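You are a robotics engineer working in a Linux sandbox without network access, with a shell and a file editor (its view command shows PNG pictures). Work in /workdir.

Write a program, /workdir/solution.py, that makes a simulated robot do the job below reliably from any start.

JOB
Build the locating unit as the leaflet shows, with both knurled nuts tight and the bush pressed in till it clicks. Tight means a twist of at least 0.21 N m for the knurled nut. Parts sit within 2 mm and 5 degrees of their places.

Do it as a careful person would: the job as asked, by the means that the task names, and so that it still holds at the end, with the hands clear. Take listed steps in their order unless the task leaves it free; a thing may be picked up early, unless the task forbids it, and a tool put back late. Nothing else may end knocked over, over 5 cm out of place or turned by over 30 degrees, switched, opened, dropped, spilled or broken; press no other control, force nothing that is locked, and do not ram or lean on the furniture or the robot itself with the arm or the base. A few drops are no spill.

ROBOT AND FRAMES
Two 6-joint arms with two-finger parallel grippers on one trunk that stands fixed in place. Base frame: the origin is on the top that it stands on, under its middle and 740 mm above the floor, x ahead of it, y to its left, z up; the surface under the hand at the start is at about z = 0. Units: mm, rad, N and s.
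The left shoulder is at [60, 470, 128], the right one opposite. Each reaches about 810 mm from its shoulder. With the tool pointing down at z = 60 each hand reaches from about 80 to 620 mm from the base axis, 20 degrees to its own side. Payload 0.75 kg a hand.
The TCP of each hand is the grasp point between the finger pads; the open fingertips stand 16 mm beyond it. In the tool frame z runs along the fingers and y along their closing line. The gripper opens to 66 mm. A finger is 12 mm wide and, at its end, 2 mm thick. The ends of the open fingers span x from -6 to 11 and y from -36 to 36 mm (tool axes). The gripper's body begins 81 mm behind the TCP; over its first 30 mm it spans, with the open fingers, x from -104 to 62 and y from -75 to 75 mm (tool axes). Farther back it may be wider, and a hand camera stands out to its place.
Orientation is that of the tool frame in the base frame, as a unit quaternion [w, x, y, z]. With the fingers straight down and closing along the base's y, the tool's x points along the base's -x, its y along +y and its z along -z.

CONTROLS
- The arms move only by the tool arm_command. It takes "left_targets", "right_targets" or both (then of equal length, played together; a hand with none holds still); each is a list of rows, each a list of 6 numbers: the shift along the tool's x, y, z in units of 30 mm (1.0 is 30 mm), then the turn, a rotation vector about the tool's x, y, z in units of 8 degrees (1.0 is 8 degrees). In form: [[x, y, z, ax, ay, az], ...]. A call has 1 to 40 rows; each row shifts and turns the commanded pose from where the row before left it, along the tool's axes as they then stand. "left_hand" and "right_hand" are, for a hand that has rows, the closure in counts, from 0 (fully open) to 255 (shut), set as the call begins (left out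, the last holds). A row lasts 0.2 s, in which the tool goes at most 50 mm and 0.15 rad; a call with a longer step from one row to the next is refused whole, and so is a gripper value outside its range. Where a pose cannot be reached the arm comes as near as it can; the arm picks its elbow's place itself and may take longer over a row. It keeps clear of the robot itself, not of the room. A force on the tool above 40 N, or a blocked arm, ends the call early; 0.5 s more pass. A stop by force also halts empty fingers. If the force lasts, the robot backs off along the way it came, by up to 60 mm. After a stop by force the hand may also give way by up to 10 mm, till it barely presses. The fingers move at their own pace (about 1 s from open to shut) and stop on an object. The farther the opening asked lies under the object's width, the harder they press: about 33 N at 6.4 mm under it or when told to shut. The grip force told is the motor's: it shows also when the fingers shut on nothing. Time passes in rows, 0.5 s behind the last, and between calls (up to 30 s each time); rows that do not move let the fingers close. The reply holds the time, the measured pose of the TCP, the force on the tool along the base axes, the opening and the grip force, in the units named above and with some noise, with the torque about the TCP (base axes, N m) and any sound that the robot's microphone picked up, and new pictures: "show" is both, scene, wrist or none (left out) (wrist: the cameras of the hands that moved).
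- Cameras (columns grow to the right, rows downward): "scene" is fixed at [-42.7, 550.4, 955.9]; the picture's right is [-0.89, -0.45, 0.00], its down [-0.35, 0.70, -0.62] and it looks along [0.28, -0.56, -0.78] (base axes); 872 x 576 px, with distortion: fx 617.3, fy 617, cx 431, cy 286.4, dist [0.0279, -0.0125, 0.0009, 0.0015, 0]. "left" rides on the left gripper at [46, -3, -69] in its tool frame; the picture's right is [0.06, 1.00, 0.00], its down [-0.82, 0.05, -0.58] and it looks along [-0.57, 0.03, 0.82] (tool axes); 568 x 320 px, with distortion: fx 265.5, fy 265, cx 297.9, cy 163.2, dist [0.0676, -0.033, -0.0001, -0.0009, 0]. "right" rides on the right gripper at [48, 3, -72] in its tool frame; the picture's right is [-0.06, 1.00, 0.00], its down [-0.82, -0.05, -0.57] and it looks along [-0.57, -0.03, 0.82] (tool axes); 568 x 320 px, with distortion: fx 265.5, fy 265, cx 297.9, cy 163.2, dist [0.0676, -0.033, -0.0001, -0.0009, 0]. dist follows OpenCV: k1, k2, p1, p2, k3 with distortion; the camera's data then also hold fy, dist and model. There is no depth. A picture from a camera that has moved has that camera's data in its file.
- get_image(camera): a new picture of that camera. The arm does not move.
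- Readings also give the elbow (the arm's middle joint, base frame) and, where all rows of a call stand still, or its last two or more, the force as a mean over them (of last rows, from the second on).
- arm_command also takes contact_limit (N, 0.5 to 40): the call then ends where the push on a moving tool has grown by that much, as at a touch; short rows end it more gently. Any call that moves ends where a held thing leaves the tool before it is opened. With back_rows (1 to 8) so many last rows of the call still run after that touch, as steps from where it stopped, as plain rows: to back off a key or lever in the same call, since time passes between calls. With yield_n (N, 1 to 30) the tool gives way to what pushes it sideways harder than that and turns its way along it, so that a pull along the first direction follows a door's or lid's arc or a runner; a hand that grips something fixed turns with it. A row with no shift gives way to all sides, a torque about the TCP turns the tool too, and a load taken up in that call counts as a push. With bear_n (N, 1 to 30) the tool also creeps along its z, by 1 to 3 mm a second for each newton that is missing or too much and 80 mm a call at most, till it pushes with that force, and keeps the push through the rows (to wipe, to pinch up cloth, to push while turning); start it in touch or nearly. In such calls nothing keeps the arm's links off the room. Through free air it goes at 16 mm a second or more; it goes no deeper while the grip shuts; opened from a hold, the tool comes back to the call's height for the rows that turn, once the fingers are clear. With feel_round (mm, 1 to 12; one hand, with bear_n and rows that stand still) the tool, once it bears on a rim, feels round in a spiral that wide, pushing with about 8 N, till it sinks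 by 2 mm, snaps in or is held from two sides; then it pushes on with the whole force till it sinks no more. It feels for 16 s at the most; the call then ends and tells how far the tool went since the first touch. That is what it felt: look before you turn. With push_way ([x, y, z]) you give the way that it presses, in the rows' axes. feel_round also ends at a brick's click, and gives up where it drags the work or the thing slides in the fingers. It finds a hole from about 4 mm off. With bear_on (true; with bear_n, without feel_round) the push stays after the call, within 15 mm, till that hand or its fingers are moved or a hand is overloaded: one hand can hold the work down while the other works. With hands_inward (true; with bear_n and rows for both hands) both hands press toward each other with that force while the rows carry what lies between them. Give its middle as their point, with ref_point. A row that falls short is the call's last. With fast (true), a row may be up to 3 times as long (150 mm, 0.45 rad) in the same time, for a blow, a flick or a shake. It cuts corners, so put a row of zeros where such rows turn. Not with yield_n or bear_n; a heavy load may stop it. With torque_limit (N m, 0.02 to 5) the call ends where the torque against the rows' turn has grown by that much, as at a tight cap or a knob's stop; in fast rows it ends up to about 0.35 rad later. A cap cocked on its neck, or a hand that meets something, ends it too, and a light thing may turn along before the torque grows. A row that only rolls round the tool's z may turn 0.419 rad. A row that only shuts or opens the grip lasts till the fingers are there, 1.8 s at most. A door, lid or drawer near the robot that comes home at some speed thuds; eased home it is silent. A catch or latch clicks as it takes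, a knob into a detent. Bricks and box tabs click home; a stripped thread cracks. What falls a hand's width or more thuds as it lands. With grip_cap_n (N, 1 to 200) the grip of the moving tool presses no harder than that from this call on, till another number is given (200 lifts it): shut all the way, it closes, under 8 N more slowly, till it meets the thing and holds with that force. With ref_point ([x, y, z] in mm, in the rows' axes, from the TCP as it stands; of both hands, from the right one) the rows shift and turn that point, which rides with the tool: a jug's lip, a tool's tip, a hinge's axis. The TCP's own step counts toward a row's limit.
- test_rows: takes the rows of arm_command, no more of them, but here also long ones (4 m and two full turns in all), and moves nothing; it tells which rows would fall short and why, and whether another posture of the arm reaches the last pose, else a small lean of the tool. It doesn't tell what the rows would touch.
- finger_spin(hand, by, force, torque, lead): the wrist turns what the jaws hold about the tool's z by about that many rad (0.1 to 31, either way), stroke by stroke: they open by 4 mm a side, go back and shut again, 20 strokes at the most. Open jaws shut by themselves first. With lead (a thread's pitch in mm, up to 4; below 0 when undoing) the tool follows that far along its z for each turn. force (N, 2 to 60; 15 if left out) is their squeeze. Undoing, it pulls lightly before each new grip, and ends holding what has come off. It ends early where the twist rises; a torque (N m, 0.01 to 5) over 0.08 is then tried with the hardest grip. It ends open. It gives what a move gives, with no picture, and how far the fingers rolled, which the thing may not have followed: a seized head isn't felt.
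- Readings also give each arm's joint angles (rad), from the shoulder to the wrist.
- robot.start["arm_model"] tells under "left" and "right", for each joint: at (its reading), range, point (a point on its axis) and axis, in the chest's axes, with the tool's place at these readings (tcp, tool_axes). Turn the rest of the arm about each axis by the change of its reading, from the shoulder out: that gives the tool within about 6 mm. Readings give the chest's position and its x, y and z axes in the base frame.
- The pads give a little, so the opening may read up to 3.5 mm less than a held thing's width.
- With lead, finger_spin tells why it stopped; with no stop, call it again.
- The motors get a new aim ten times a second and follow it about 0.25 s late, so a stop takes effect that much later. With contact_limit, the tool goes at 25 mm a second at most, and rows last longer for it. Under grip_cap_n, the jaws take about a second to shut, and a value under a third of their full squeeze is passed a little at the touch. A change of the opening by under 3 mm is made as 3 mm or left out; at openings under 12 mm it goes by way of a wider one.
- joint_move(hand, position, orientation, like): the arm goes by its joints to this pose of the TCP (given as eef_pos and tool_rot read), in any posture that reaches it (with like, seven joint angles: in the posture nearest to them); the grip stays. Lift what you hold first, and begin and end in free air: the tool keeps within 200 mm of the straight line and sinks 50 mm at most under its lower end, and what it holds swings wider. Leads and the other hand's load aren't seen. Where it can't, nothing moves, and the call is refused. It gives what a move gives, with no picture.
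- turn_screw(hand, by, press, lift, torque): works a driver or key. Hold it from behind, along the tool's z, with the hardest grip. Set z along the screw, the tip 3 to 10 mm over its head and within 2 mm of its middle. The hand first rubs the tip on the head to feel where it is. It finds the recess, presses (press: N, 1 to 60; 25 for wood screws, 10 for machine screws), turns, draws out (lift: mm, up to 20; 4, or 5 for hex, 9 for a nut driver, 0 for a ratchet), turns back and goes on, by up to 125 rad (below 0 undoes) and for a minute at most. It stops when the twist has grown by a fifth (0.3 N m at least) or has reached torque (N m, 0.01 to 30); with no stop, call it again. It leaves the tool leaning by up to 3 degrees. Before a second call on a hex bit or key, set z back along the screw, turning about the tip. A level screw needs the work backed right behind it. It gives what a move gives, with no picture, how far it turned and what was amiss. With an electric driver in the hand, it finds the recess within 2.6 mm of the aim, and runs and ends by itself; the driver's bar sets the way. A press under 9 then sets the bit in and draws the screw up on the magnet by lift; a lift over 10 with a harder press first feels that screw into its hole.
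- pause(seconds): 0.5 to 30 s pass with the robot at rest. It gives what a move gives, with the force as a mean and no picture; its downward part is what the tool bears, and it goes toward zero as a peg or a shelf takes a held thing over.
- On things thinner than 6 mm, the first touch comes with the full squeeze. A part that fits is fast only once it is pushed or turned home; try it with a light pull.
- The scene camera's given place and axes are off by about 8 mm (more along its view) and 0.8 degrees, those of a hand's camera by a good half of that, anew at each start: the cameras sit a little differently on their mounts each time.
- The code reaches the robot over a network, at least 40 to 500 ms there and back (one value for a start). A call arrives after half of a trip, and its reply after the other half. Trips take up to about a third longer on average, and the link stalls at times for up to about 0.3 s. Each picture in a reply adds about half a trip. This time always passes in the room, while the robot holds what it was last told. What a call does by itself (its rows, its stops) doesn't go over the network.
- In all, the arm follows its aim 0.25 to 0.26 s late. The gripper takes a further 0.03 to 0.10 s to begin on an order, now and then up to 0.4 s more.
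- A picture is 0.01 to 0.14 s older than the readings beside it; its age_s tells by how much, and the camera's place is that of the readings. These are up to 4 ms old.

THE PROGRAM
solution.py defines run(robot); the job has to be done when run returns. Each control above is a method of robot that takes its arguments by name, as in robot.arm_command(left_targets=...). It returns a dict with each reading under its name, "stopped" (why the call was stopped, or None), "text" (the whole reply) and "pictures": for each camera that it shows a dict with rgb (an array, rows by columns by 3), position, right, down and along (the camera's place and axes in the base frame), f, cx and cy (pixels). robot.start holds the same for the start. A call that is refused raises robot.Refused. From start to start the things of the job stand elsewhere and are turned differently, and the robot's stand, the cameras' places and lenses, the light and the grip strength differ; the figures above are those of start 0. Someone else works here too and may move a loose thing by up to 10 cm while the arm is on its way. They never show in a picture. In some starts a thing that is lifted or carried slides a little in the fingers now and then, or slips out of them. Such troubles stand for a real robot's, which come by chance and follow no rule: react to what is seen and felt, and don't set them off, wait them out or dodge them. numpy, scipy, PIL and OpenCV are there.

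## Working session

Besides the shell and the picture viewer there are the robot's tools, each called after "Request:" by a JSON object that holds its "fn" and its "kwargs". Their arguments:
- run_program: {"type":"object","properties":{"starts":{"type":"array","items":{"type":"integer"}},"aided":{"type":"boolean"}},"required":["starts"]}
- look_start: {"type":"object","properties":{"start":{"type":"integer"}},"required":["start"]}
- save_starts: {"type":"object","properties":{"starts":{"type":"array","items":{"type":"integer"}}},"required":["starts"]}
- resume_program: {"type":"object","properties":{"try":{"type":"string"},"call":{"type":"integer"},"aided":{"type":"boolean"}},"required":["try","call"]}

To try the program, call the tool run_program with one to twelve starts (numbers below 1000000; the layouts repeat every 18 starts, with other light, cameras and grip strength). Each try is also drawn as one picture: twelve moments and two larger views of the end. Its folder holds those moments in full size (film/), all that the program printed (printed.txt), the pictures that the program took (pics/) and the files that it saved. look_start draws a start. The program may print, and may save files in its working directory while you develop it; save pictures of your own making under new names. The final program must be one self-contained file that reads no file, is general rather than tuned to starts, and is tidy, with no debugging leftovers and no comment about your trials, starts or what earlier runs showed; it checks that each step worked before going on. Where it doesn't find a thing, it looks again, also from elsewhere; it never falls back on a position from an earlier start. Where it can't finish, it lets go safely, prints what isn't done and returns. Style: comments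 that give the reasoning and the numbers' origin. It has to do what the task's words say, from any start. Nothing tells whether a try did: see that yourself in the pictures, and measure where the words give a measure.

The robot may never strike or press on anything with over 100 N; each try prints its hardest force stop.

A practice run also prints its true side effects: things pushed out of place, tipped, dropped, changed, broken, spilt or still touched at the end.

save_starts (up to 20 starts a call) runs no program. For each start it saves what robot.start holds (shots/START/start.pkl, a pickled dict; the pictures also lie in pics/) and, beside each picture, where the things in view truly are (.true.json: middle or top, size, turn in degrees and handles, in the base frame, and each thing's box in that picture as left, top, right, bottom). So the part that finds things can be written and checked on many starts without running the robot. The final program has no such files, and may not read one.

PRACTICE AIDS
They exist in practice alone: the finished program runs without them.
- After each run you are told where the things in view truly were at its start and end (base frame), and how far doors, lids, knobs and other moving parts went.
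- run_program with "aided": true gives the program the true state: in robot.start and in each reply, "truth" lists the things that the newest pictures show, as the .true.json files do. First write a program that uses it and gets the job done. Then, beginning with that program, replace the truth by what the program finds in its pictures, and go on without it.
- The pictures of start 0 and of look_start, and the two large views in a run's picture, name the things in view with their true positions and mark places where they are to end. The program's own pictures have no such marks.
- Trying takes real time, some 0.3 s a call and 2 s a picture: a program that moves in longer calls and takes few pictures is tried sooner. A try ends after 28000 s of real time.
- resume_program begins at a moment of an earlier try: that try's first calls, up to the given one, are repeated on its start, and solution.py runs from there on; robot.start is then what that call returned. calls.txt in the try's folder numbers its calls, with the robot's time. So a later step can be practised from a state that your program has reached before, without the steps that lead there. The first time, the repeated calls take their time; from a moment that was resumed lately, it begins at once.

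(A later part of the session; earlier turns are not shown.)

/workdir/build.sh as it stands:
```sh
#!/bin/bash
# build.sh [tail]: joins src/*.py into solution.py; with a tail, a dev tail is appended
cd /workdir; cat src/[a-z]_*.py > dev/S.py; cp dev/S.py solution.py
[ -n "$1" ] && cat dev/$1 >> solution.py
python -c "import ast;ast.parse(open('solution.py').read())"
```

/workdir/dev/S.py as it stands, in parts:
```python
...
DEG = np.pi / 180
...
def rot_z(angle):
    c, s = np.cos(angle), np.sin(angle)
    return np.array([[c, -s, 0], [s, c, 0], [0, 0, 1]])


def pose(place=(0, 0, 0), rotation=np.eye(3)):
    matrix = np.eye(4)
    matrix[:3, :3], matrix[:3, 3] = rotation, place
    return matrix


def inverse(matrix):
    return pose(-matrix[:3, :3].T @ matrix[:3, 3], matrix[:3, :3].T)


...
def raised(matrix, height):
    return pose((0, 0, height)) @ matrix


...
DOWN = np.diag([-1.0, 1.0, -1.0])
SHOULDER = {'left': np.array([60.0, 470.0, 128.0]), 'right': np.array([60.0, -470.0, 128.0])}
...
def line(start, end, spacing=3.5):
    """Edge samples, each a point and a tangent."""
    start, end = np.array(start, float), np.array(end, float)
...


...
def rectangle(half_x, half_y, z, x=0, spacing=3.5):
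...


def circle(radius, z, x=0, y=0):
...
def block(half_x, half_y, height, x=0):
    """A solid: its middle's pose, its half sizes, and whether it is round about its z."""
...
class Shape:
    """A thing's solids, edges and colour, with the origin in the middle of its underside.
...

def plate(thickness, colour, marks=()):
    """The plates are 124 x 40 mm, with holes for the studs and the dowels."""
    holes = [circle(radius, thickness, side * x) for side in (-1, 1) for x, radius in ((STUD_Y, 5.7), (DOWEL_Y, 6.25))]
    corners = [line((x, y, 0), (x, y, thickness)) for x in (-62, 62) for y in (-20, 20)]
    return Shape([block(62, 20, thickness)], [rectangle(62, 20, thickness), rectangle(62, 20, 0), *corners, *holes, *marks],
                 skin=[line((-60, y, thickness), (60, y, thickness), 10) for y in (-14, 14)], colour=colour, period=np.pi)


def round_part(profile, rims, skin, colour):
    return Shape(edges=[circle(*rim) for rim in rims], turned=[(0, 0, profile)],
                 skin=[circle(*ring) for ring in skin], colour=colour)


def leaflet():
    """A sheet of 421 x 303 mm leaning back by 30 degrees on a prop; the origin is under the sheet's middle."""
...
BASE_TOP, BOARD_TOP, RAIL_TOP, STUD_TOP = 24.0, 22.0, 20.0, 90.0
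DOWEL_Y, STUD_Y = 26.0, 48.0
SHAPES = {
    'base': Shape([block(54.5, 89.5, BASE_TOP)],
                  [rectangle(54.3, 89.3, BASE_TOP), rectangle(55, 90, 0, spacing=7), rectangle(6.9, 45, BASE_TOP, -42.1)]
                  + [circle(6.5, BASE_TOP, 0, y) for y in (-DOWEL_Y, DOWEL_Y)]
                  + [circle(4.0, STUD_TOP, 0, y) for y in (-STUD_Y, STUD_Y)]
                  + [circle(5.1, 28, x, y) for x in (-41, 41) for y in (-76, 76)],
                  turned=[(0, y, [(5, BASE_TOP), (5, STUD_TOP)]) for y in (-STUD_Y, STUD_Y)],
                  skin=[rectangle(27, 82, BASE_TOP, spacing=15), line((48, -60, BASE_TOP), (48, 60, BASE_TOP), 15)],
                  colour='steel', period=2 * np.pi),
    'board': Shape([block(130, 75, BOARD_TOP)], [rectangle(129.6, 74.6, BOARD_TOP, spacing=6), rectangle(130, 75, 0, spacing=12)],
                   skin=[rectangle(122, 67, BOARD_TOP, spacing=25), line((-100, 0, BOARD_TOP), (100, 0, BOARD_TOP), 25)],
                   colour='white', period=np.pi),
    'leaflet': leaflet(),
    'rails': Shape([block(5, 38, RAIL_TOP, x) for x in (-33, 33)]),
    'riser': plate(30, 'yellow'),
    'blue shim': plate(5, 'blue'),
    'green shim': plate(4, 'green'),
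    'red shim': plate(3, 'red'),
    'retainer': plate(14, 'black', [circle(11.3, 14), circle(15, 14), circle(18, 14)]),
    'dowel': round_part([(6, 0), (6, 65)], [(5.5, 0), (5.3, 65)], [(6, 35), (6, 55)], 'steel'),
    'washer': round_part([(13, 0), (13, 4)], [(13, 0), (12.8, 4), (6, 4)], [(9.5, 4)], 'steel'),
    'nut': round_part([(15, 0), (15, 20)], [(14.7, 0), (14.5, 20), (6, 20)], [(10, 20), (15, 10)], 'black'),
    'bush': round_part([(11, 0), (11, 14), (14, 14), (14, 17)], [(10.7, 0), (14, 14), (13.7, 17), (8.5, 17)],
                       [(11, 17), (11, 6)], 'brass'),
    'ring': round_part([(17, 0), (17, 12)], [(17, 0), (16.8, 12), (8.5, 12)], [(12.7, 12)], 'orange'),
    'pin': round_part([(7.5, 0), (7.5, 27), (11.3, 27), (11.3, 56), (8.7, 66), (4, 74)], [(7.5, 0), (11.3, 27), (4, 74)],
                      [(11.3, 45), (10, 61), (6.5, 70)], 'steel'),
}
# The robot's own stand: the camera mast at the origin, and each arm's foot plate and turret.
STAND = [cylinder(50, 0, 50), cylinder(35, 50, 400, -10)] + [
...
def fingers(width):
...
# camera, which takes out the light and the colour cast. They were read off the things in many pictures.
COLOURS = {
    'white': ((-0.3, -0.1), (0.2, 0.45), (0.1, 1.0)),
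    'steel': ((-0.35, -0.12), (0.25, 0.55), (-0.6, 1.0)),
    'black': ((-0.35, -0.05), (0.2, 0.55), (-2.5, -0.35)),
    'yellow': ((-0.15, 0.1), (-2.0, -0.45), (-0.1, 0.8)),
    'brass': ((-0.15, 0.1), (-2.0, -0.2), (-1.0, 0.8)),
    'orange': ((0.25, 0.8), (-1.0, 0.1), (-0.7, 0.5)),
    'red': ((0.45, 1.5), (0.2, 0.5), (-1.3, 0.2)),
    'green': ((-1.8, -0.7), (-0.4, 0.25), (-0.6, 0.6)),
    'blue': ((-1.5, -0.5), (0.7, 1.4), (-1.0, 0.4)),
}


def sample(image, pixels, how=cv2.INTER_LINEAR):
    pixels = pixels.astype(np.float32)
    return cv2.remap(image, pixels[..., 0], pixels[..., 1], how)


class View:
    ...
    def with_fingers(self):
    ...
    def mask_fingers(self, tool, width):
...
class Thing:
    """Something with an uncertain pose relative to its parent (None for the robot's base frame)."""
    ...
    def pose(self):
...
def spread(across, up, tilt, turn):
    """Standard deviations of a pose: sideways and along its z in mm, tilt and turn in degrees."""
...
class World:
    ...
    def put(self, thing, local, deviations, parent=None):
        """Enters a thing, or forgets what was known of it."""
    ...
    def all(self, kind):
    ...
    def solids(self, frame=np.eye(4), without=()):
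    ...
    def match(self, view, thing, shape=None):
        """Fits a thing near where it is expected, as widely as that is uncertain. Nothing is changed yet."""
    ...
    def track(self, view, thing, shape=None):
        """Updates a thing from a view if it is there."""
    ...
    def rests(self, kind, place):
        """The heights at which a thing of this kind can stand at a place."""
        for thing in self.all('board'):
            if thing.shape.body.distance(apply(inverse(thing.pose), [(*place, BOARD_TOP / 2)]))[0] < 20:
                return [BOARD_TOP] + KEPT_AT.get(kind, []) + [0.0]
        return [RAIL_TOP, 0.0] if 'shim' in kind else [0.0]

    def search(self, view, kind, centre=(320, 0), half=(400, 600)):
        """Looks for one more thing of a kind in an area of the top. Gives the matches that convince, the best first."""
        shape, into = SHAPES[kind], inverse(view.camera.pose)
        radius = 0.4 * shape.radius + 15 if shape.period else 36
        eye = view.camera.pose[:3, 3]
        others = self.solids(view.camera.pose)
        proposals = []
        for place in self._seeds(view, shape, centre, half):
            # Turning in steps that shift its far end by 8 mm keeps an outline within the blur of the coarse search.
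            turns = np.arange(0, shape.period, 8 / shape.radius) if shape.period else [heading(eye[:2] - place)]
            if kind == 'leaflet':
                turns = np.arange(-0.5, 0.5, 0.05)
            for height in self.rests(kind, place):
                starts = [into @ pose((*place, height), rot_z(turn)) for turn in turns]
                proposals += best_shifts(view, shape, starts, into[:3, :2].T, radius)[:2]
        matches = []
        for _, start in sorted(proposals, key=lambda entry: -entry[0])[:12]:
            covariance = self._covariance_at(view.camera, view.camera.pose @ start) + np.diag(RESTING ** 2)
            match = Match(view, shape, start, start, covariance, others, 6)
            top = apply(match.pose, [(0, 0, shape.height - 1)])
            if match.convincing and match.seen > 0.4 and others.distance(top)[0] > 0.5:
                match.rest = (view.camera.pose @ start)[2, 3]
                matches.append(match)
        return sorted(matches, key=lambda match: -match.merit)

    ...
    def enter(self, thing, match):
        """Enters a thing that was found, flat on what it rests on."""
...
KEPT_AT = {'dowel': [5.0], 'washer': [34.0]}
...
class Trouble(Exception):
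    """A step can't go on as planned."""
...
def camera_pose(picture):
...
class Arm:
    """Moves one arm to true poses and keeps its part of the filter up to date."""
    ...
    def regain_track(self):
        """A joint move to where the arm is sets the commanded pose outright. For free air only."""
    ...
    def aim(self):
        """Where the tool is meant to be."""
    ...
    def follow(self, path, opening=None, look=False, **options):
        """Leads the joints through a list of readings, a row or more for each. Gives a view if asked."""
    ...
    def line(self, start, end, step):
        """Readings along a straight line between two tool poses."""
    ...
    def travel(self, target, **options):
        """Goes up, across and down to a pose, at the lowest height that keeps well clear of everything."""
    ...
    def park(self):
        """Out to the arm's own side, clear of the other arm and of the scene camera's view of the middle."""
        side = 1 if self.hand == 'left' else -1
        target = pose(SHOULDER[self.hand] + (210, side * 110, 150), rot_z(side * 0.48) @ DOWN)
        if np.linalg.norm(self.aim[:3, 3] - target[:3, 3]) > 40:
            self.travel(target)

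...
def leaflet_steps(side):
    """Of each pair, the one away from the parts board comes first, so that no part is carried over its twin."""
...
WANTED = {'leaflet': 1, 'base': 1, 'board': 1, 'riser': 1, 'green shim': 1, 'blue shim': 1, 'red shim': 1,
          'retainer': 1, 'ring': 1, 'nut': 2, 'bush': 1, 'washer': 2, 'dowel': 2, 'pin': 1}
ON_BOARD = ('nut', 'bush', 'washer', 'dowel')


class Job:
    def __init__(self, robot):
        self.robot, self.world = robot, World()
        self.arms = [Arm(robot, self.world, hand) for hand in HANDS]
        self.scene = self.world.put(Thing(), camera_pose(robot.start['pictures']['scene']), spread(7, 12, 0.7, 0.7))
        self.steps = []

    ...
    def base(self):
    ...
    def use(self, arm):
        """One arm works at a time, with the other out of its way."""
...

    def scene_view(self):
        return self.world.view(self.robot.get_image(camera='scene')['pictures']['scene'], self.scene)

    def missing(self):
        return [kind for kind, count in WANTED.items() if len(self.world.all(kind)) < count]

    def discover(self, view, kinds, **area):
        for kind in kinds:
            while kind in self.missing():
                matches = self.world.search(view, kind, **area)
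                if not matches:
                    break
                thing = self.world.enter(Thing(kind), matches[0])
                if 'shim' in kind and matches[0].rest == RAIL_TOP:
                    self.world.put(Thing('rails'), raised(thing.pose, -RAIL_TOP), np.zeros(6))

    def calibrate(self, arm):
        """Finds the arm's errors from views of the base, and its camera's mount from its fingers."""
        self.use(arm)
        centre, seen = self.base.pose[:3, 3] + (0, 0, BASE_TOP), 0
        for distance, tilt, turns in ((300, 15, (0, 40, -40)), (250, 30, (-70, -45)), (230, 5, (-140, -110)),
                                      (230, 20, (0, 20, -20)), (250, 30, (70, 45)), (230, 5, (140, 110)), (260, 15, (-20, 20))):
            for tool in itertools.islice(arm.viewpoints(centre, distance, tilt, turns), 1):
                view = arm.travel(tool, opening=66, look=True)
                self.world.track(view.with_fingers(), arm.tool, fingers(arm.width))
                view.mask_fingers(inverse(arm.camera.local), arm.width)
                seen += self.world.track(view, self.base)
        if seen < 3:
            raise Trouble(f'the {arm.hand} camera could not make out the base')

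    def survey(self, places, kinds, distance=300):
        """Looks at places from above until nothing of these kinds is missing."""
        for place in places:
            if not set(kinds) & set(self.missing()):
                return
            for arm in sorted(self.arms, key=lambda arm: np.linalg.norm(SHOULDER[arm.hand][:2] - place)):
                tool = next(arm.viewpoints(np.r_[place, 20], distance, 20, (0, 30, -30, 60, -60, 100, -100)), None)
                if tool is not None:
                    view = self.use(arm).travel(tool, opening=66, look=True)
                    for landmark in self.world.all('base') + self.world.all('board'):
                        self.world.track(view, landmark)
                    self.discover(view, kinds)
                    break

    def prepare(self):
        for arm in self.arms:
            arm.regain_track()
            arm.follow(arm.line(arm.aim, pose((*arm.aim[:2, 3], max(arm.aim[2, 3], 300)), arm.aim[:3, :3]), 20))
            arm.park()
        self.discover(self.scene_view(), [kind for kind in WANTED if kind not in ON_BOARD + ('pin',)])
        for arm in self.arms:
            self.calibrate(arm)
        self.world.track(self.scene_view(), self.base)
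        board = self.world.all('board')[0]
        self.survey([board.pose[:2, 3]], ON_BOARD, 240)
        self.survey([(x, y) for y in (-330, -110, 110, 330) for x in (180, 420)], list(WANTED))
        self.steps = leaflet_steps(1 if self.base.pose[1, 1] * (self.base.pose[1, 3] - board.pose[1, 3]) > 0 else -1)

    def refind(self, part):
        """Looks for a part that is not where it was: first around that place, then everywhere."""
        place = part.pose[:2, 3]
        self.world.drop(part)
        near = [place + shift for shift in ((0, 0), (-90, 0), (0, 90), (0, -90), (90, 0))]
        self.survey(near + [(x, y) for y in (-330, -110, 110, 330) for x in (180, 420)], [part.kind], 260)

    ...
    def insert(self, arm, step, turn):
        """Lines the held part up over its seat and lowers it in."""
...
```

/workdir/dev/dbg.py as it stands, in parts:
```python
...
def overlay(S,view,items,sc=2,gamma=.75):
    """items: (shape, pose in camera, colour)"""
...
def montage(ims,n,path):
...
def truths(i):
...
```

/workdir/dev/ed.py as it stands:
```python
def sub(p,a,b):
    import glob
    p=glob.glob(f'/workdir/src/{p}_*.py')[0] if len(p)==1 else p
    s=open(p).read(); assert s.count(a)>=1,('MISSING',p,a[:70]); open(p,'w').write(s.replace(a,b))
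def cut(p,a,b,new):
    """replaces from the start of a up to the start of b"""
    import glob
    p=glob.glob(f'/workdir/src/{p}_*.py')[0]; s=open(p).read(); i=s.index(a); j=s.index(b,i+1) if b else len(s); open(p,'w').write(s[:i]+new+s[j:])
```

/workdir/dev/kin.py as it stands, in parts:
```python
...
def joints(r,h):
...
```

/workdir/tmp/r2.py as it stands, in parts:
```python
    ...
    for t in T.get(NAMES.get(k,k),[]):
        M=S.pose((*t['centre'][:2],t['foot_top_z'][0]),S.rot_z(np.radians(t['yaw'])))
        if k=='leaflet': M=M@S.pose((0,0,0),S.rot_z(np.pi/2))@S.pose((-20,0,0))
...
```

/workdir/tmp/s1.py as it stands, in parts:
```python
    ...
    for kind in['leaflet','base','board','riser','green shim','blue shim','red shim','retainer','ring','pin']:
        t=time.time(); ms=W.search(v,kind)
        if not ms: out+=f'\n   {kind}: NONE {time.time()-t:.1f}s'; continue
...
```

```bash
cd /workdir && export OMP_NUM_THREADS=1 OPENBLAS_NUM_THREADS=1 && python - <<'E'
import sys; sys.path.insert(0,'dev')
from ed import *
cut('b',"def plate(","def round_part",'''def plate(thickness, colour, marks=()):
    """The plates are 124 x 40 mm, with holes for the studs and the dowels."""
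    holes = [circle(radius, thickness, side * x) for side in (-1, 1) for x, radius in ((STUD_Y, 5.7), (DOWEL_Y, 6.3))]
    corners = [line((x, y, 0), (x, y, thickness)) for x in (-61.9, 61.9) for y in (-19.9, 19.9)]
    return Shape([block(62, 20, thickness)], [rectangle(62, 20, thickness), rectangle(61.5, 19.5, 0), *corners, *holes, *marks],
                 skin=[line((-60, y, thickness), (60, y, thickness), 10) for y in (-14, 14)], colour=colour, period=np.pi)


''')
cut('b',"SHAPES = {","# The robot's own stand",'''SHAPES = {
    'base': Shape([block(54.5, 89.5, BASE_TOP)],
                  [rectangle(54.3, 89.2, BASE_TOP), rectangle(54.6, 89.5, 0, spacing=7), rectangle(6.9, 45, BASE_TOP, -42.1)]
                  + [circle(6.5, BASE_TOP, 0, y) for y in (-DOWEL_Y, DOWEL_Y)]
                  + [circle(3.9, STUD_TOP, 0, y) for y in (-STUD_Y, STUD_Y)]
                  + [circle(5, 28.3, x, y) for x in (-41, 41) for y in (-76, 76)],
                  turned=[(0, y, [(4.8, BASE_TOP), (4.8, STUD_TOP)]) for y in (-STUD_Y, STUD_Y)],
                  skin=[rectangle(27, 82, BASE_TOP, spacing=15), line((48, -60, BASE_TOP), (48, 60, BASE_TOP), 15)],
                  colour='steel', period=2 * np.pi),
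    'board': Shape([block(130, 75, BOARD_TOP)], [rectangle(129.6, 74.6, BOARD_TOP, spacing=6), rectangle(129.6, 74.4, 0, spacing=12)],
                   skin=[rectangle(122, 67, BOARD_TOP, spacing=25), line((-100, 0, BOARD_TOP), (100, 0, BOARD_TOP), 25)],
                   colour='white', period=np.pi),
    'leaflet': leaflet(),
    'rails': Shape([block(5, 38, RAIL_TOP, x) for x in (-33, 33)]),
    'riser': plate(30, 'yellow'),
    'blue shim': plate(5, 'blue'),
    'green shim': plate(4, 'green'),
    'red shim': plate(3, 'red'),
    'retainer': plate(14, 'black', [circle(11.5, 14), circle(14.85, 14.5), circle(18, 14.5)]),
    'dowel': round_part([(5.9, 0), (5.9, 65)], [(5, 0), (4.9, 65)], [(6, 35), (6, 55)], 'steel'),
    'washer': round_part([(12.8, 0), (12.8, 4)], [(12.8, 0.3), (12.8, 3.5), (6, 3.8)], [(9.5, 4)], 'steel'),
    'nut': round_part([(15, 0), (15, 20)], [(14.3, 0), (14.75, 20.2), (5.6, 20.2)], [(10, 20), (15, 10)], 'black'),
    'bush': round_part([(11.3, 0), (11.3, 14), (13.8, 14), (13.8, 17)], [(10.5, 0), (13.7, 17), (8.5, 17)],
                       [(11, 17), (11.3, 6)], 'brass'),
    'ring': round_part([(16.9, 0), (16.9, 12)], [(16.85, 0), (16.85, 11.7), (8.4, 11.7)], [(12.7, 12)], 'orange'),
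    'pin': round_part([(7.7, 0), (7.7, 27), (11.45, 27), (11.45, 56), (9, 66), (4, 74)], [(7.7, 0), (11.45, 27), (4, 74)],
                      [(11.45, 45), (10.2, 61), (6.5, 70)], 'polished'),
}
''')
cut('c',"COLOURS = {","def sample",'''COLOURS = {
    'white': ((-0.26, -0.12), (0.17, 0.36), (-0.25, 1.0)),
    'steel': ((-0.3, -0.12), (0.19, 0.45), (-0.5, 1.0)),
    'polished': ((-0.3, 0.02), (0.0, 0.45), (-0.8, 0.8)),
    'black': ((-0.32, -0.08), (0.17, 0.5), (-2.5, -0.2)),
    'yellow': ((-0.18, 0.1), (-2.0, -0.38), (-0.1, 0.8)),
    'brass': ((-0.2, 0.1), (-2.0, 0.3), (-0.8, 0.9)),
    'orange': ((0.22, 0.8), (-1.0, 0.05), (-0.6, 0.5)),
    'red': ((0.38, 1.5), (0.17, 0.5), (-1.3, 0.3)),
    'green': ((-1.8, -0.65), (-0.4, 0.25), (-0.6, 0.6)),
    'blue': ((-1.5, -0.5), (0.68, 1.4), (-1.0, 0.4)),
}


''')
sub('d',"""    def search(self, view, kind, centre=(320, 0), half=(400, 600)):
        \"\"\"Looks for one more thing of a kind in an area of the top. Gives the matches that convince, the best first.\"\"\"
""","""    def search(self, view, kind, centre=(320, 0), half=(400, 600), heights=3):
        \"\"\"Looks for one more thing of a kind in an area of the top. Gives the matches that convince, the best first.\"\"\"
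""")
sub('d',"for height in self.rests(kind, place):","for height in self.rests(kind, place)[:heights]:")
sub('d','"""The heights at which a thing of this kind can stand at a place."""','"""The heights at which a thing of this kind can stand at a place, the likeliest first."""')
sub('d',"return [BOARD_TOP] + KEPT_AT.get(kind, []) + [0.0]","return KEPT_AT.get(kind, []) + [BOARD_TOP, 0.0]")
E
./build.sh; sed -i 's/ms=W.search(v,kind)/ms=W.search(v,kind,heights=1)/' tmp/s1.py; python tmp/s1.py 0 1 2 3 4 5 6 7 8 > tmp/o1 & python tmp/s1.py 9 10 11 12 13 14 15 16 17 > tmp/o2; wait; cat tmp/o1 tmp/o2 | python -c "
import sys,re
for l in sys.stdin:
    l=l.rstrip()
    if 'wood' in l: print(); print(l[:2],end=' '); continue
    k=l.split(':')[0].strip()
    if 'NONE' in l: print(k[:5]+':--',end=' | '); continue
    m=re.search(r'e \[(.*?)\] q (\S+) c (\S+).* st (\S+) 2nd (\S+)',l); print(k[:5],','.join(x.rstrip('.') for x in m[1].split()),m[2][1:],end=' | ')
"
```

```text
0  leafl 636,-26 .00 | base 328,-50 .92 | board -14,0 .83 | riser -13,1 .89 | green -10,0 .78 | blue :-- | red s -10,0 .91 | retai:-- | ring -12,0 .96 | pin:-- | 
1  leafl:-- | base 354,97 .84 | board 13,-2 .77 | riser:-- | green:-- | blue  13,-1 .78 | red s:-- | retai:-- | ring 16,-1 .97 | pin 14,-3 .83 | 
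2  leafl -12,5 .97 | base 293,110 .71 | board 367,414 .55 | riser 3,8 .93 | green 4,9 .85 | blue  4,8 .82 | red s 4,8 .87 | retai 3,8 .66 | ring 2,4 .90 | pin:-- | 
3  leafl -24,5 .98 | base:-- | board -6,4 .93 | riser:-- | green -4,5 .88 | blue  -3,5 .92 | red s -2,5 .85 | retai:-- | ring:-- | pin -3,6 .87 | 
4  leafl -15,-8 .87 | base 244,44 .93 | board 1,-6 .99 | riser 3,-4 .93 | green:-- | blue  7,-6 .88 | red s:-- | retai:-- | ring 2,-3 .97 | pin 143,-34 .62 | 
5  leafl:-- | base 286,106 .85 | board -4,6 .94 | riser -4,7 .95 | green -3,9 .74 | blue  -3,8 .80 | red s -3,10 .88 | retai:-- | ring -2,10 .98 | pin -3,9 .79 | 
6  leafl -786,59 .55 | base 361,61 .91 | board 18,9 .86 | riser 16,5 .83 | green 16,6 .83 | blue  17,7 .85 | red s 16,6 .88 | retai:-- | ring 18,8 .97 | pin 18,7 .81 | 
7  leafl 615,-31 .96 | base:-- | board -18,-5 .96 | riser -23,-7 .62 | green -25,-5 .71 | blue :-- | red s -25,-6 .80 | retai:-- | ring -23,-5 .97 | pin:-- | 
8  leafl 472,6 .50 | base:-- | board -26,-13 .92 | riser -26,-17 .94 | green -29,-22 .71 | blue  -28,-20 .74 | red s:-- | retai:-- | ring -23,-11 .95 | pin -25,-11 .83 | 
9  leafl:-- | base 181,110 .87 | board -13,12 .92 | riser -8,13 .93 | green -2,11 .71 | blue :-- | red s -3,10 .85 | retai:-- | ring -13,10 .97 | pin:-- | 
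10 leafl -33,29 .52 | base 235,52 .84 | board -1,-4 .97 | riser -2,-7 .95 | green 349,435 .89 | blue  1,-6 .89 | red s 1,-4 .93 | retai:-- | ring -0,-3 .97 | pin -3,1 .74 | 
11 leafl -14,-10 .74 | base 291,48 .86 | board -5,-1 .91 | riser:-- | green 288,437 .92 | blue  7,-1 .83 | red s 7,1 .72 | retai:-- | ring:-- | pin -4,0 .84 | 
12 leafl -22,-11 .00 | base 337,40 .72 | board 284,411 .67 | riser -3,-12 .56 | green -3,-10 .92 | blue  -2,-10 .84 | red s -3,-10 .88 | retai -3,-11 .53 | ring -2,-11 .95 | pin -465,-23 .55 | 
13 leafl 616,-41 .00 | base 336,-48 .91 | board -4,3 .96 | riser -5,2 .92 | green:-- | blue :-- | red s:-- | retai:-- | ring -5,2 .95 | pin -4,1 .87 | 
14 leafl -7,16 .74 | base 246,59 .90 | board 6,10 .68 | riser 2,12 .95 | green 1,12 .78 | blue  1,12 .83 | red s:-- | retai:-- | ring 5,9 .97 | pin 4,10 .69 | 
15 leafl -19,-26 .58 | base 337,36 .88 | board -2,-12 .65 | riser -5,-12 .95 | green -8,-11 .84 | blue  -8,-11 .73 | red s -7,-10 .84 | retai:-- | ring:-- | pin -2,-10 .83 | 
16 leafl:-- | base 289,95 .90 | board -3,-5 .98 | riser 454,-637 .53 | green -7,-4 .80 | blue  -7,-4 .83 | red s -7,-4 .84 | retai:-- | ring -1,-5 .52 | pin -4,-5 .76 | 
17 leafl:-- | base 342,62 .91 | board 1,12 .69 | riser 3,13 .94 | green 4,14 .83 | blue  5,15 .87 | red s 4,15 .87 | retai:-- | ring 3,13 .86 | pin:-- | 
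```

```bash
cd /workdir && python - <<'E'
import sys; sys.path.insert(0,'dev')
from dbg import *
montage([cv2.resize(cv2.imread(f'tmp/s{i}.png')[:,:,::-1],None,fx=.5,fy=.5,interpolation=cv2.INTER_AREA) for i in (3,7,8,2)],2,'tmp/a.png')
E
```

```text
(no output)
```

View /workdir/tmp/a.png

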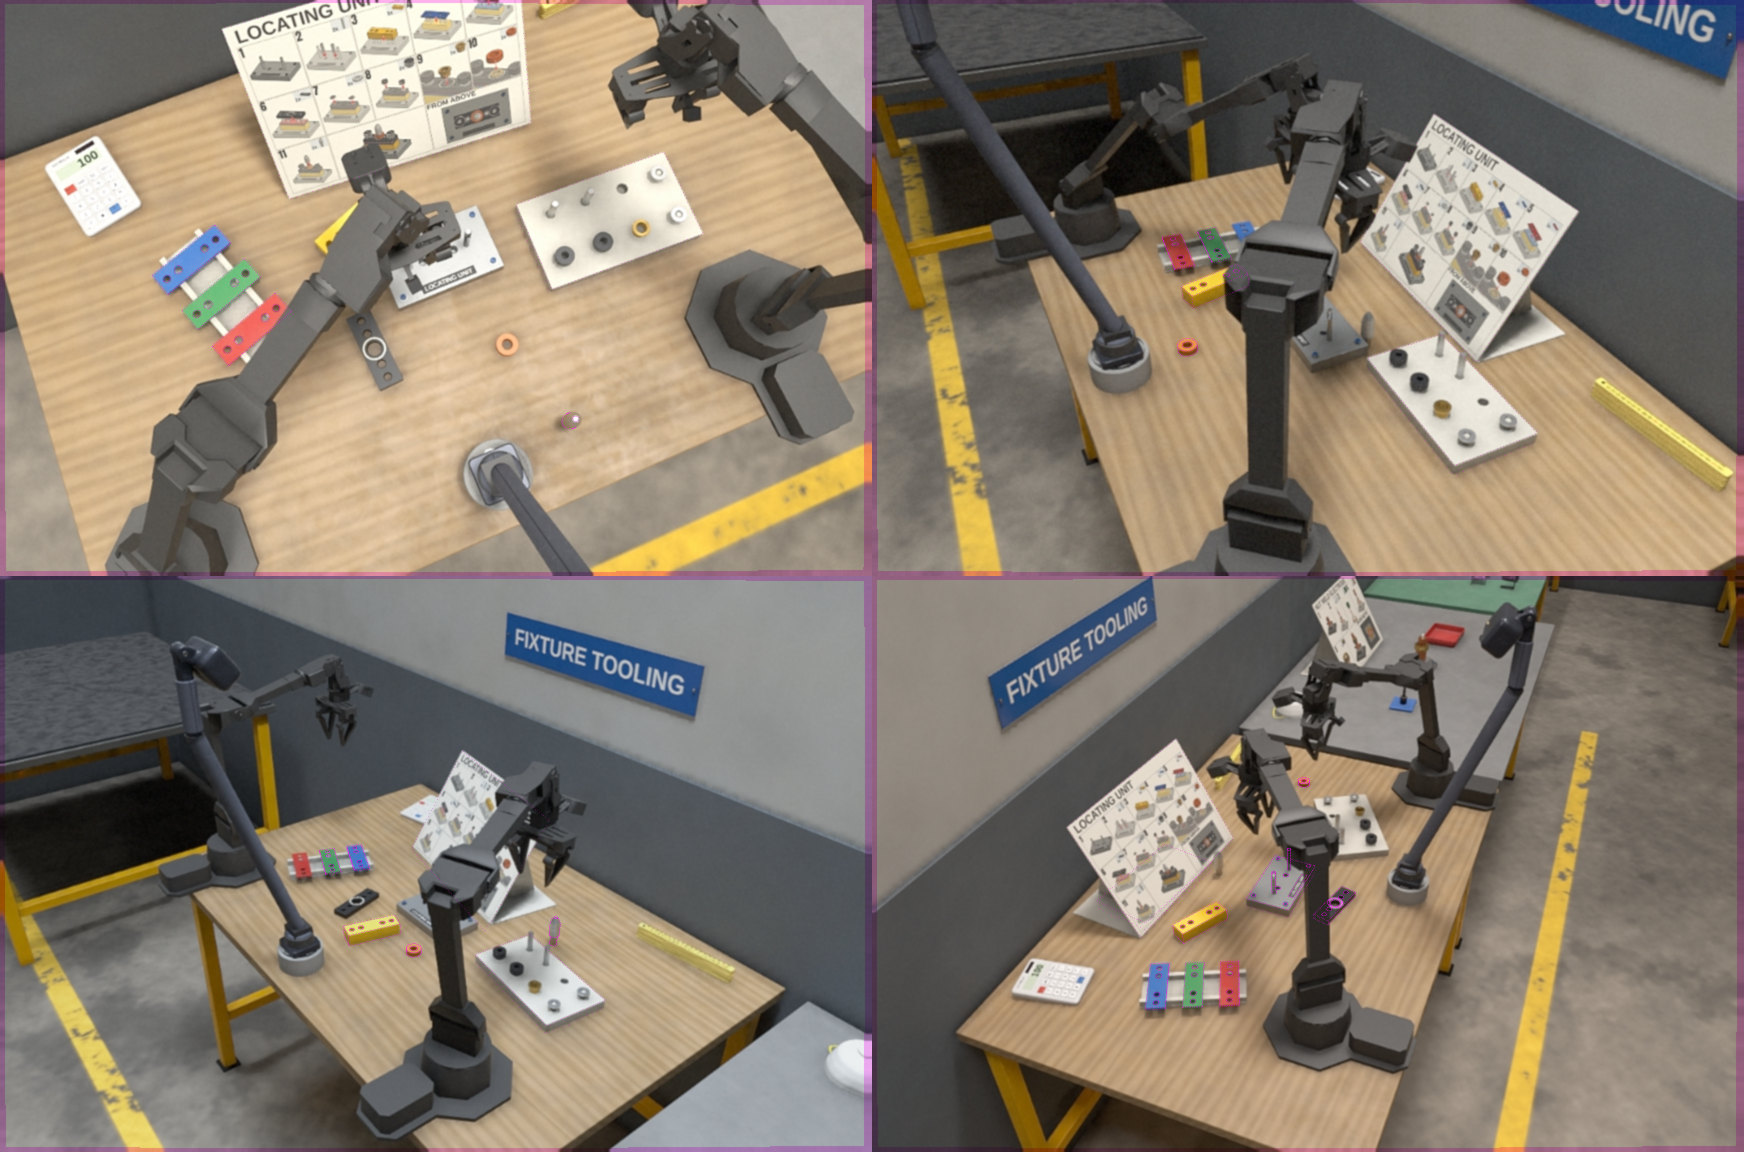

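```bash
cd /workdir && df -h . | tail -1; du -sh runs/* | tail -12; ls runs/009_start9 runs/009_start9/pics | head -30; head -12 runs/009_start9/calls.txt; ls runs/005_start6/pics | head; python - <<'E'
import pickle
L=pickle.load(open('runs/005_start6/log.pkl','rb'))
r=L[3]; print(r.keys()); print(r['text']); 
for k,v in r['pictures'].items(): print(k,{a:(b if a!='rgb' else b.shape) for a,b in v.items()})
E
cat runs/005_start6/pics/003_*.json | head -30
```

```text
/dev/vda        252G  1.9G   80G   3% /
1.2M	runs/002_start1
15M	runs/003_start0
43M	runs/004_start4
78M	runs/005_start13
78M	runs/005_start16
77M	runs/005_start6
6.3M	runs/006_start13
6.3M	runs/007_start13
5.9M	runs/008_start13
5.6M	runs/009_start9
runs/009_start9:
calls.txt
film
film.png
pics
printed.txt
solution.py

runs/009_start9/pics:
000_left.json
000_left.png
000_right.json
000_right.png
000_scene.json
000_scene.png
1 0.1 s test_rows
2 0.2 s test_rows
3 0.3 s test_rows
4 0.5 s test_rows
5 0.6 s test_rows
6 0.7 s test_rows
7 0.8 s test_rows
8 0.9 s test_rows
9 1.0 s test_rows
10 1.2 s test_rows
11 1.3 s test_rows
12 1.4 s test_rows
000_left.json
000_left.png
000_right.json
000_right.png
000_scene.json
000_scene.png
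004_left.json
004_left.png
005_left.json
005_left.png
dict_keys(['stopped', 'text', 'time_s', 'left_eef_pos', 'left_tool_rot', 'left_contact_force', 'left_mean force', 'left_wrist_torque', 'left_width', 'left_finger_force', 'left_joint angles', 'left_elbow', 'right_eef_pos', 'right_tool_rot', 'right_contact_force', 'right_mean force', 'right_wrist_torque', 'right_width', 'right_finger_force', 'right_joint angles', 'right_elbow', "left joints allow a turn about the tool's z of", 'chest position', 'chest axes', 'pictures', 'cmd', 'hand', 'tag'])
time_s: 9.9
left_eef_pos: [377.6, 409.9, 158.5]
left_tool_rot: [0.126, -0.052, 0.989, 0.05]
left_contact_force: [0.9, 0.3, 6.5]
left_mean force: [0.55, 0.22, 6.22]
left_wrist_torque: [0.04, 0.28, 0.12]
left_width: 66.0
left_finger_force: 0.1
left_joint angles: [0.297, -0.218, 0.0, 2.068, -0.201, 1.096, 0.476]
left_elbow: [53.9, 472.0, 434.0]
right_eef_pos: [333.8, -480.1, 255.7]
right_tool_rot: [-0.009, 0.002, 1.0, 0.004]
right_contact_force: [10.2, -0.7, 5.1]
right_mean force: [9.88, 0.71, 5.19]
right_wrist_torque: [-0.1, 0.26, -0.03]
right_width: 66.0
right_finger_force: 0.0
right_joint angles: [-0.044, -0.267, 0.0, 1.763, 0.009, 1.663, -0.038]
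right_elbow: [38.0, -469.0, 433.1]
left joints allow a turn about the tool's z of: [3.491, -2.443]
chest position: [-0.3, 0.1, 128.0]
chest axes: [[1.0, 0.0, 0.0], [0.0, 1.0, 0.0], [0.0, 0.0, 1.0]]
left {'position': array([315.3, 394.2, 214.9]), 'right': array([-0.1745,  0.982 ,  0.0722]), 'down': array([0.6408, 0.0575, 0.7655]), 'along': array([ 0.7477,  0.1798, -0.6393]), 'f': 265.5, 'cx': 297.9, 'cy': 163.2, 'fy': 265.0, 'dist': array([ 0.0676, -0.033 , -0.0001, -0.0009,  0.    ]), 'model': 'radial', 'age_s': 0.025, 'rgb': (320, 568, 3)}cat: 'runs/005_start6/pics/003_*.json': No such file or directory
```

```bash
cd /workdir && cat > dev/tail0.py <<'E'
import sys
sys.path.insert(0, '/workdir/dev')


def run(robot):
    import harness
    harness.run(robot)
E
cat > dev/harness.py <<'E'
"""dev harness: logs every call, draws overlays, keeps checkpoints for resume_program"""
import os, re, sys, time, pickle, traceback, builtins
os.environ['OMP_NUM_THREADS']='1'
import numpy as np, cv2
import S, dbg, cfg
cv2.setNumThreads(1)
try:
    import threadpoolctl; threadpoolctl.threadpool_limits(1)
except Exception: pass
G=dict(n=0,job=None,view=None,truth={},t=0,out='.')
def pack(r):
    r=dict(r)
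    if 'pictures' in r: r['pictures']={k:dict(p,rgb=cv2.imencode('.png',p['rgb'])[1]) for k,p in r['pictures'].items()}
    return r
def unpack(r):
    r=dict(r)
    if 'pictures' in r: r['pictures']={k:dict(p,rgb=cv2.imdecode(p['rgb'],1)) for k,p in r['pictures'].items()}
    return r
def load(folder):
    out=[]
    with open(folder+'/log.pkl','rb') as f:
        while True:
            try: out.append(pickle.load(f))
            except Exception: return out
def flush_view():
    if G['view'] is None or G['job'] is None: return
    n,v=G['view']; G['view']=None; W=G['job'].world; cam=v.camera.pose; items=[]
    for t in W.things:
        if t.kind and len(t.shape.fixed_edges): items.append((t.shape,S.inverse(cam)@t.pose,(0,255,0) if t.parent is not None and t.parent.kind is None else (255,0,255),W.solids(cam,[t])))
    im=dbg.overlay(S,v,items,2); cv2.putText(im,str(n),(6,24),0,.8,(255,255,0),2)
    os.makedirs(G['out']+'/ov',exist_ok=True); cv2.imwrite(f"{G['out']}/ov/{n:04d}.jpg",im[:,:,::-1],[1,88])
class Proxy:
    def __init__(s,robot):
        s._r=robot; s.start=robot.start; s.Refused=robot.Refused; s._f=open('log.pkl','ab'); s._log('start',{},robot.start)
    def _log(s,name,kw,r):
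        pickle.dump((G['n'],name,kw,pack(r) if isinstance(r,dict) else r),s._f); s._f.flush()
        if isinstance(r,dict):
            G['t']=r.get('time_s',G['t']); G['last']=r
            if r.get('truth'): G['truth']=r['truth']
    def __getattr__(s,name):
        def call(**kw):
            flush_view(); G['n']+=1
            try: r=getattr(s._r,name)(**kw)
            except s.Refused as e: s._log(name,kw,str(e)); print('REFUSED',name,e); raise
            s._log(name,kw,r)
            odd=[l for l in r['text'].split('\n') if not re.match(r'(time_s|left|right|chest|truth)',l)]
            if (odd or r.get('stopped')) and name!='test_rows': print('   !!',name,r.get('stopped'),' / '.join(odd)[:400])
            return r
        return call
    def __reduce__(s): return (type(None),())
class Replay(Proxy):
    def __init__(s,log,n=0):
        s._l={e[0]:e for e in log}; s.start=unpack(log[0][3]); s.Refused=type('Refused',(Exception,),{}); G['n']=n
    def __getattr__(s,name):
        def call(**kw):
            flush_view(); G['n']+=1
            if G['n'] not in s._l or s._l[G['n']][1]!=name: raise SystemExit(f"replay ends at {G['n']}")
            r=s._l[G['n']][3]
            if isinstance(r,str): raise s.Refused(r)
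            if kw.get('show')=='wrist' and not r['pictures']: raise SystemExit(f"replay diverges at {G['n']}")
            G['t']=r.get('time_s',G['t']); G['last']=r
            if r.get('truth'): G['truth']=r['truth']
            return unpack(r)
        return call
def checkpoint(tag):
    job=G['job']; os.makedirs(G['out']+'/ck',exist_ok=True)
    for a in job.arms: a.reply={k:v for k,v in a.reply.items() if k!='pictures'}
    pickle.dump(job,open(f"{G['out']}/ck/{G['n']}.pkl",'wb')); print('== checkpoint',tag)
def restore(path,robot):
    job=pickle.load(open(path,'rb')); job.robot=robot
    for a in job.arms: a.robot=robot
    for t in job.world.things:
        if t.kind: t.shape=S.SHAPES[t.kind]
    G['job']=job; return job
def truth_of(kind):
    T=G['truth']; T=T.get('things',[]) if isinstance(T,dict) else T
    return [(t['centre'],t['yaw'],t['tilt'],t['foot_top_z']) for t in T if t['name']==dbg.NAMES.get(kind,kind)]
def report(job,start):
    T=dbg.truths(start%18); out=[]
    for t in job.world.things:
        if t.kind and t.kind!='rails':
            tt=T.get(dbg.NAMES.get(t.kind,t.kind))
            e=min((t.pose[:3,3]-(*x['centre'][:2],x['foot_top_z'][0]) for x in tt),key=np.linalg.norm) if tt else None
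            out.append(f"{t.kind}{'@' if e is None else ' '}{','.join('%.0f'%x for x in (t.pose[:3,3] if e is None else e))}")
    print(' | '.join(out),'MISSING',job.missing())
    for a in job.arms: print(a.hand,np.degrees(a.joints.offsets).round(1),a.camera.local[:3,3].round(1))
def install():
    if G.get('installed'): return
    G['installed']=True
    real=builtins.print
    def stamped(*a,**k): real(f"[{G['n']} {G['t']:.0f}s]",*a,**k,flush=True)
    S.print=stamped; globals()['print']=stamped
    view=S.Arm._view
    def _view(s,r): v=view(s,r); G['view']=(G['n'],v); return v
    S.Arm._view=_view
    init=S.Job.__init__
    def _init(s,r): init(s,r); G['job']=s
    S.Job.__init__=_init
    cfg.install(sys.modules[__name__])
def run(robot):
    install(); G['start']=int(os.getcwd().split('start')[-1].split('_')[0]); t0=time.process_time()
    try: cfg.main(sys.modules[__name__],Proxy(robot))
    except Exception: print(traceback.format_exc())
    flush_view(); print('cpu %.0f s'%(time.process_time()-t0))
E
cat > dev/cfg.py <<'E'
import S
def install(H): pass
def main(H,robot):
    job=S.Job(robot); job.prepare(); H.checkpoint('prepared'); H.report(job,H.G['start'])
E
cat > build.sh <<'E'
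#!/bin/bash
# build.sh: joins src/*.py into dev/S.py and solution.py; "build.sh dev" puts the dev harness into solution.py instead
cd /workdir; cat src/[a-z]_*.py > dev/S.py
if [ -n "$1" ]; then cp dev/tail0.py solution.py; else cp dev/S.py solution.py; fi
python -c "import ast;ast.parse(open('dev/S.py').read())"
E
python - <<'E'
import sys; sys.path.insert(0,'dev')
from ed import *
sub('g',"""        self.scene = self.world.put(Thing(), camera_pose(robot.start['pictures']['scene']), spread(7, 12, 0.7, 0.7))
""","")
cut('g',"    def scene_view","    def missing","")
cut('g',"    def discover","    def calibrate",'''    def discover(self, view, kinds, **area):
        for kind in kinds:
            while kind in self.missing():
                matches = self.world.search(view, kind, **area)
                if not matches:
                    break
                thing = self.world.enter(Thing(kind), matches[0])
                print(f'    found {kind} {thing.pose[:3, 3].round()} q {matches[0].quality:.2f} c {matches[0].colour:.2f} seen {matches[0].seen:.2f} d {matches[0].pose[2, 3]:.0f}')
                if 'shim' in kind and matches[0].rest == RAIL_TOP:
                    self.world.put(Thing('rails'), raised(thing.pose, -RAIL_TOP), np.zeros(6))

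    def overlook(self):
        """Finds the big things from a height that clears the leaflet, wherever it stands."""
        for (swing, radius), arm in itertools.product(((50, 340), (65, 300), (30, 380), (55, 420)), self.arms[::-1]):
            if not set(LANDMARKS) & set(self.missing()):
                break
            turn = rot_z(swing * DEG * (1 if arm.hand == 'right' else -1))
            tool = pose(SHOULDER[arm.hand] + turn @ (radius, 0, 210), turn @ DOWN)
            view = self.use(arm).travel(tool, opening=66, look=True)
            self.world.track(view.with_fingers(), arm.tool, fingers(arm.width))
            view.mask_fingers(inverse(arm.camera.local), arm.width)
            self.orient(view)
            self.discover(view, LANDMARKS)
        if 'base' in self.missing():
            raise Trouble('the base plate was not found')

    def orient(self, view):
        """Corrects the arm's errors on the things that stand fast."""
        for landmark in self.world.all('base') + self.world.all('board'):
            self.world.track(view, landmark)

''')
sub('g',"""                    for landmark in self.world.all('base') + self.world.all('board'):
                        self.world.track(view, landmark)
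                    self.discover(view, kinds)
""","""                    self.orient(view)
                    self.discover(view, kinds)
""")
cut('g',"    def prepare","    def refind",'''    def prepare(self):
        for arm in self.arms:
            arm.regain_track()
            arm.follow(arm.line(arm.aim, pose((*arm.aim[:2, 3], max(arm.aim[2, 3], 330)), arm.aim[:3, :3]), 20))
        self.overlook()
        for arm in self.arms:
            self.calibrate(arm)
        self.survey([board.pose[:2, 3] for board in self.world.all('board')], ON_BOARD, 240)
        self.survey(TOP, list(WANTED))
        board = self.world.all('board')[0]
        self.steps = leaflet_steps(1 if self.base.pose[1, 1] * (self.base.pose[1, 3] - board.pose[1, 3]) > 0 else -1)

''')
sub('g',"self.survey(near + [(x, y) for y in (-330, -110, 110, 330) for x in (180, 420)], [part.kind], 260)","self.survey(near + TOP, [part.kind], 260)")
sub('g',"ON_BOARD = ('nut', 'bush', 'washer', 'dowel')\n","""LANDMARKS = ('base', 'leaflet', 'board')
ON_BOARD = ('nut', 'bush', 'washer', 'dowel')
# Views of these places cover all of the top that the hands can reach.
TOP = [(180, -110), (420, -110), (180, 110), (420, 110), (250, 330), (450, 330), (180, -330), (450, -330)]
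""")
sub('e',"(210, side * 110, 150)","(210, side * 110, 200)")
sub('e','''"""Out to the arm's own side, clear of the other arm and of the scene camera's view of the middle."""''','''"""Out to the arm's own side, clear of the other arm."""''')
sub('d',"if match.convincing and match.seen > 0.4 and","if match.convincing and match.quality > 0.62 and match.seen > 0.4 and")
E
./build.sh dev
```

```text
(no output)
```

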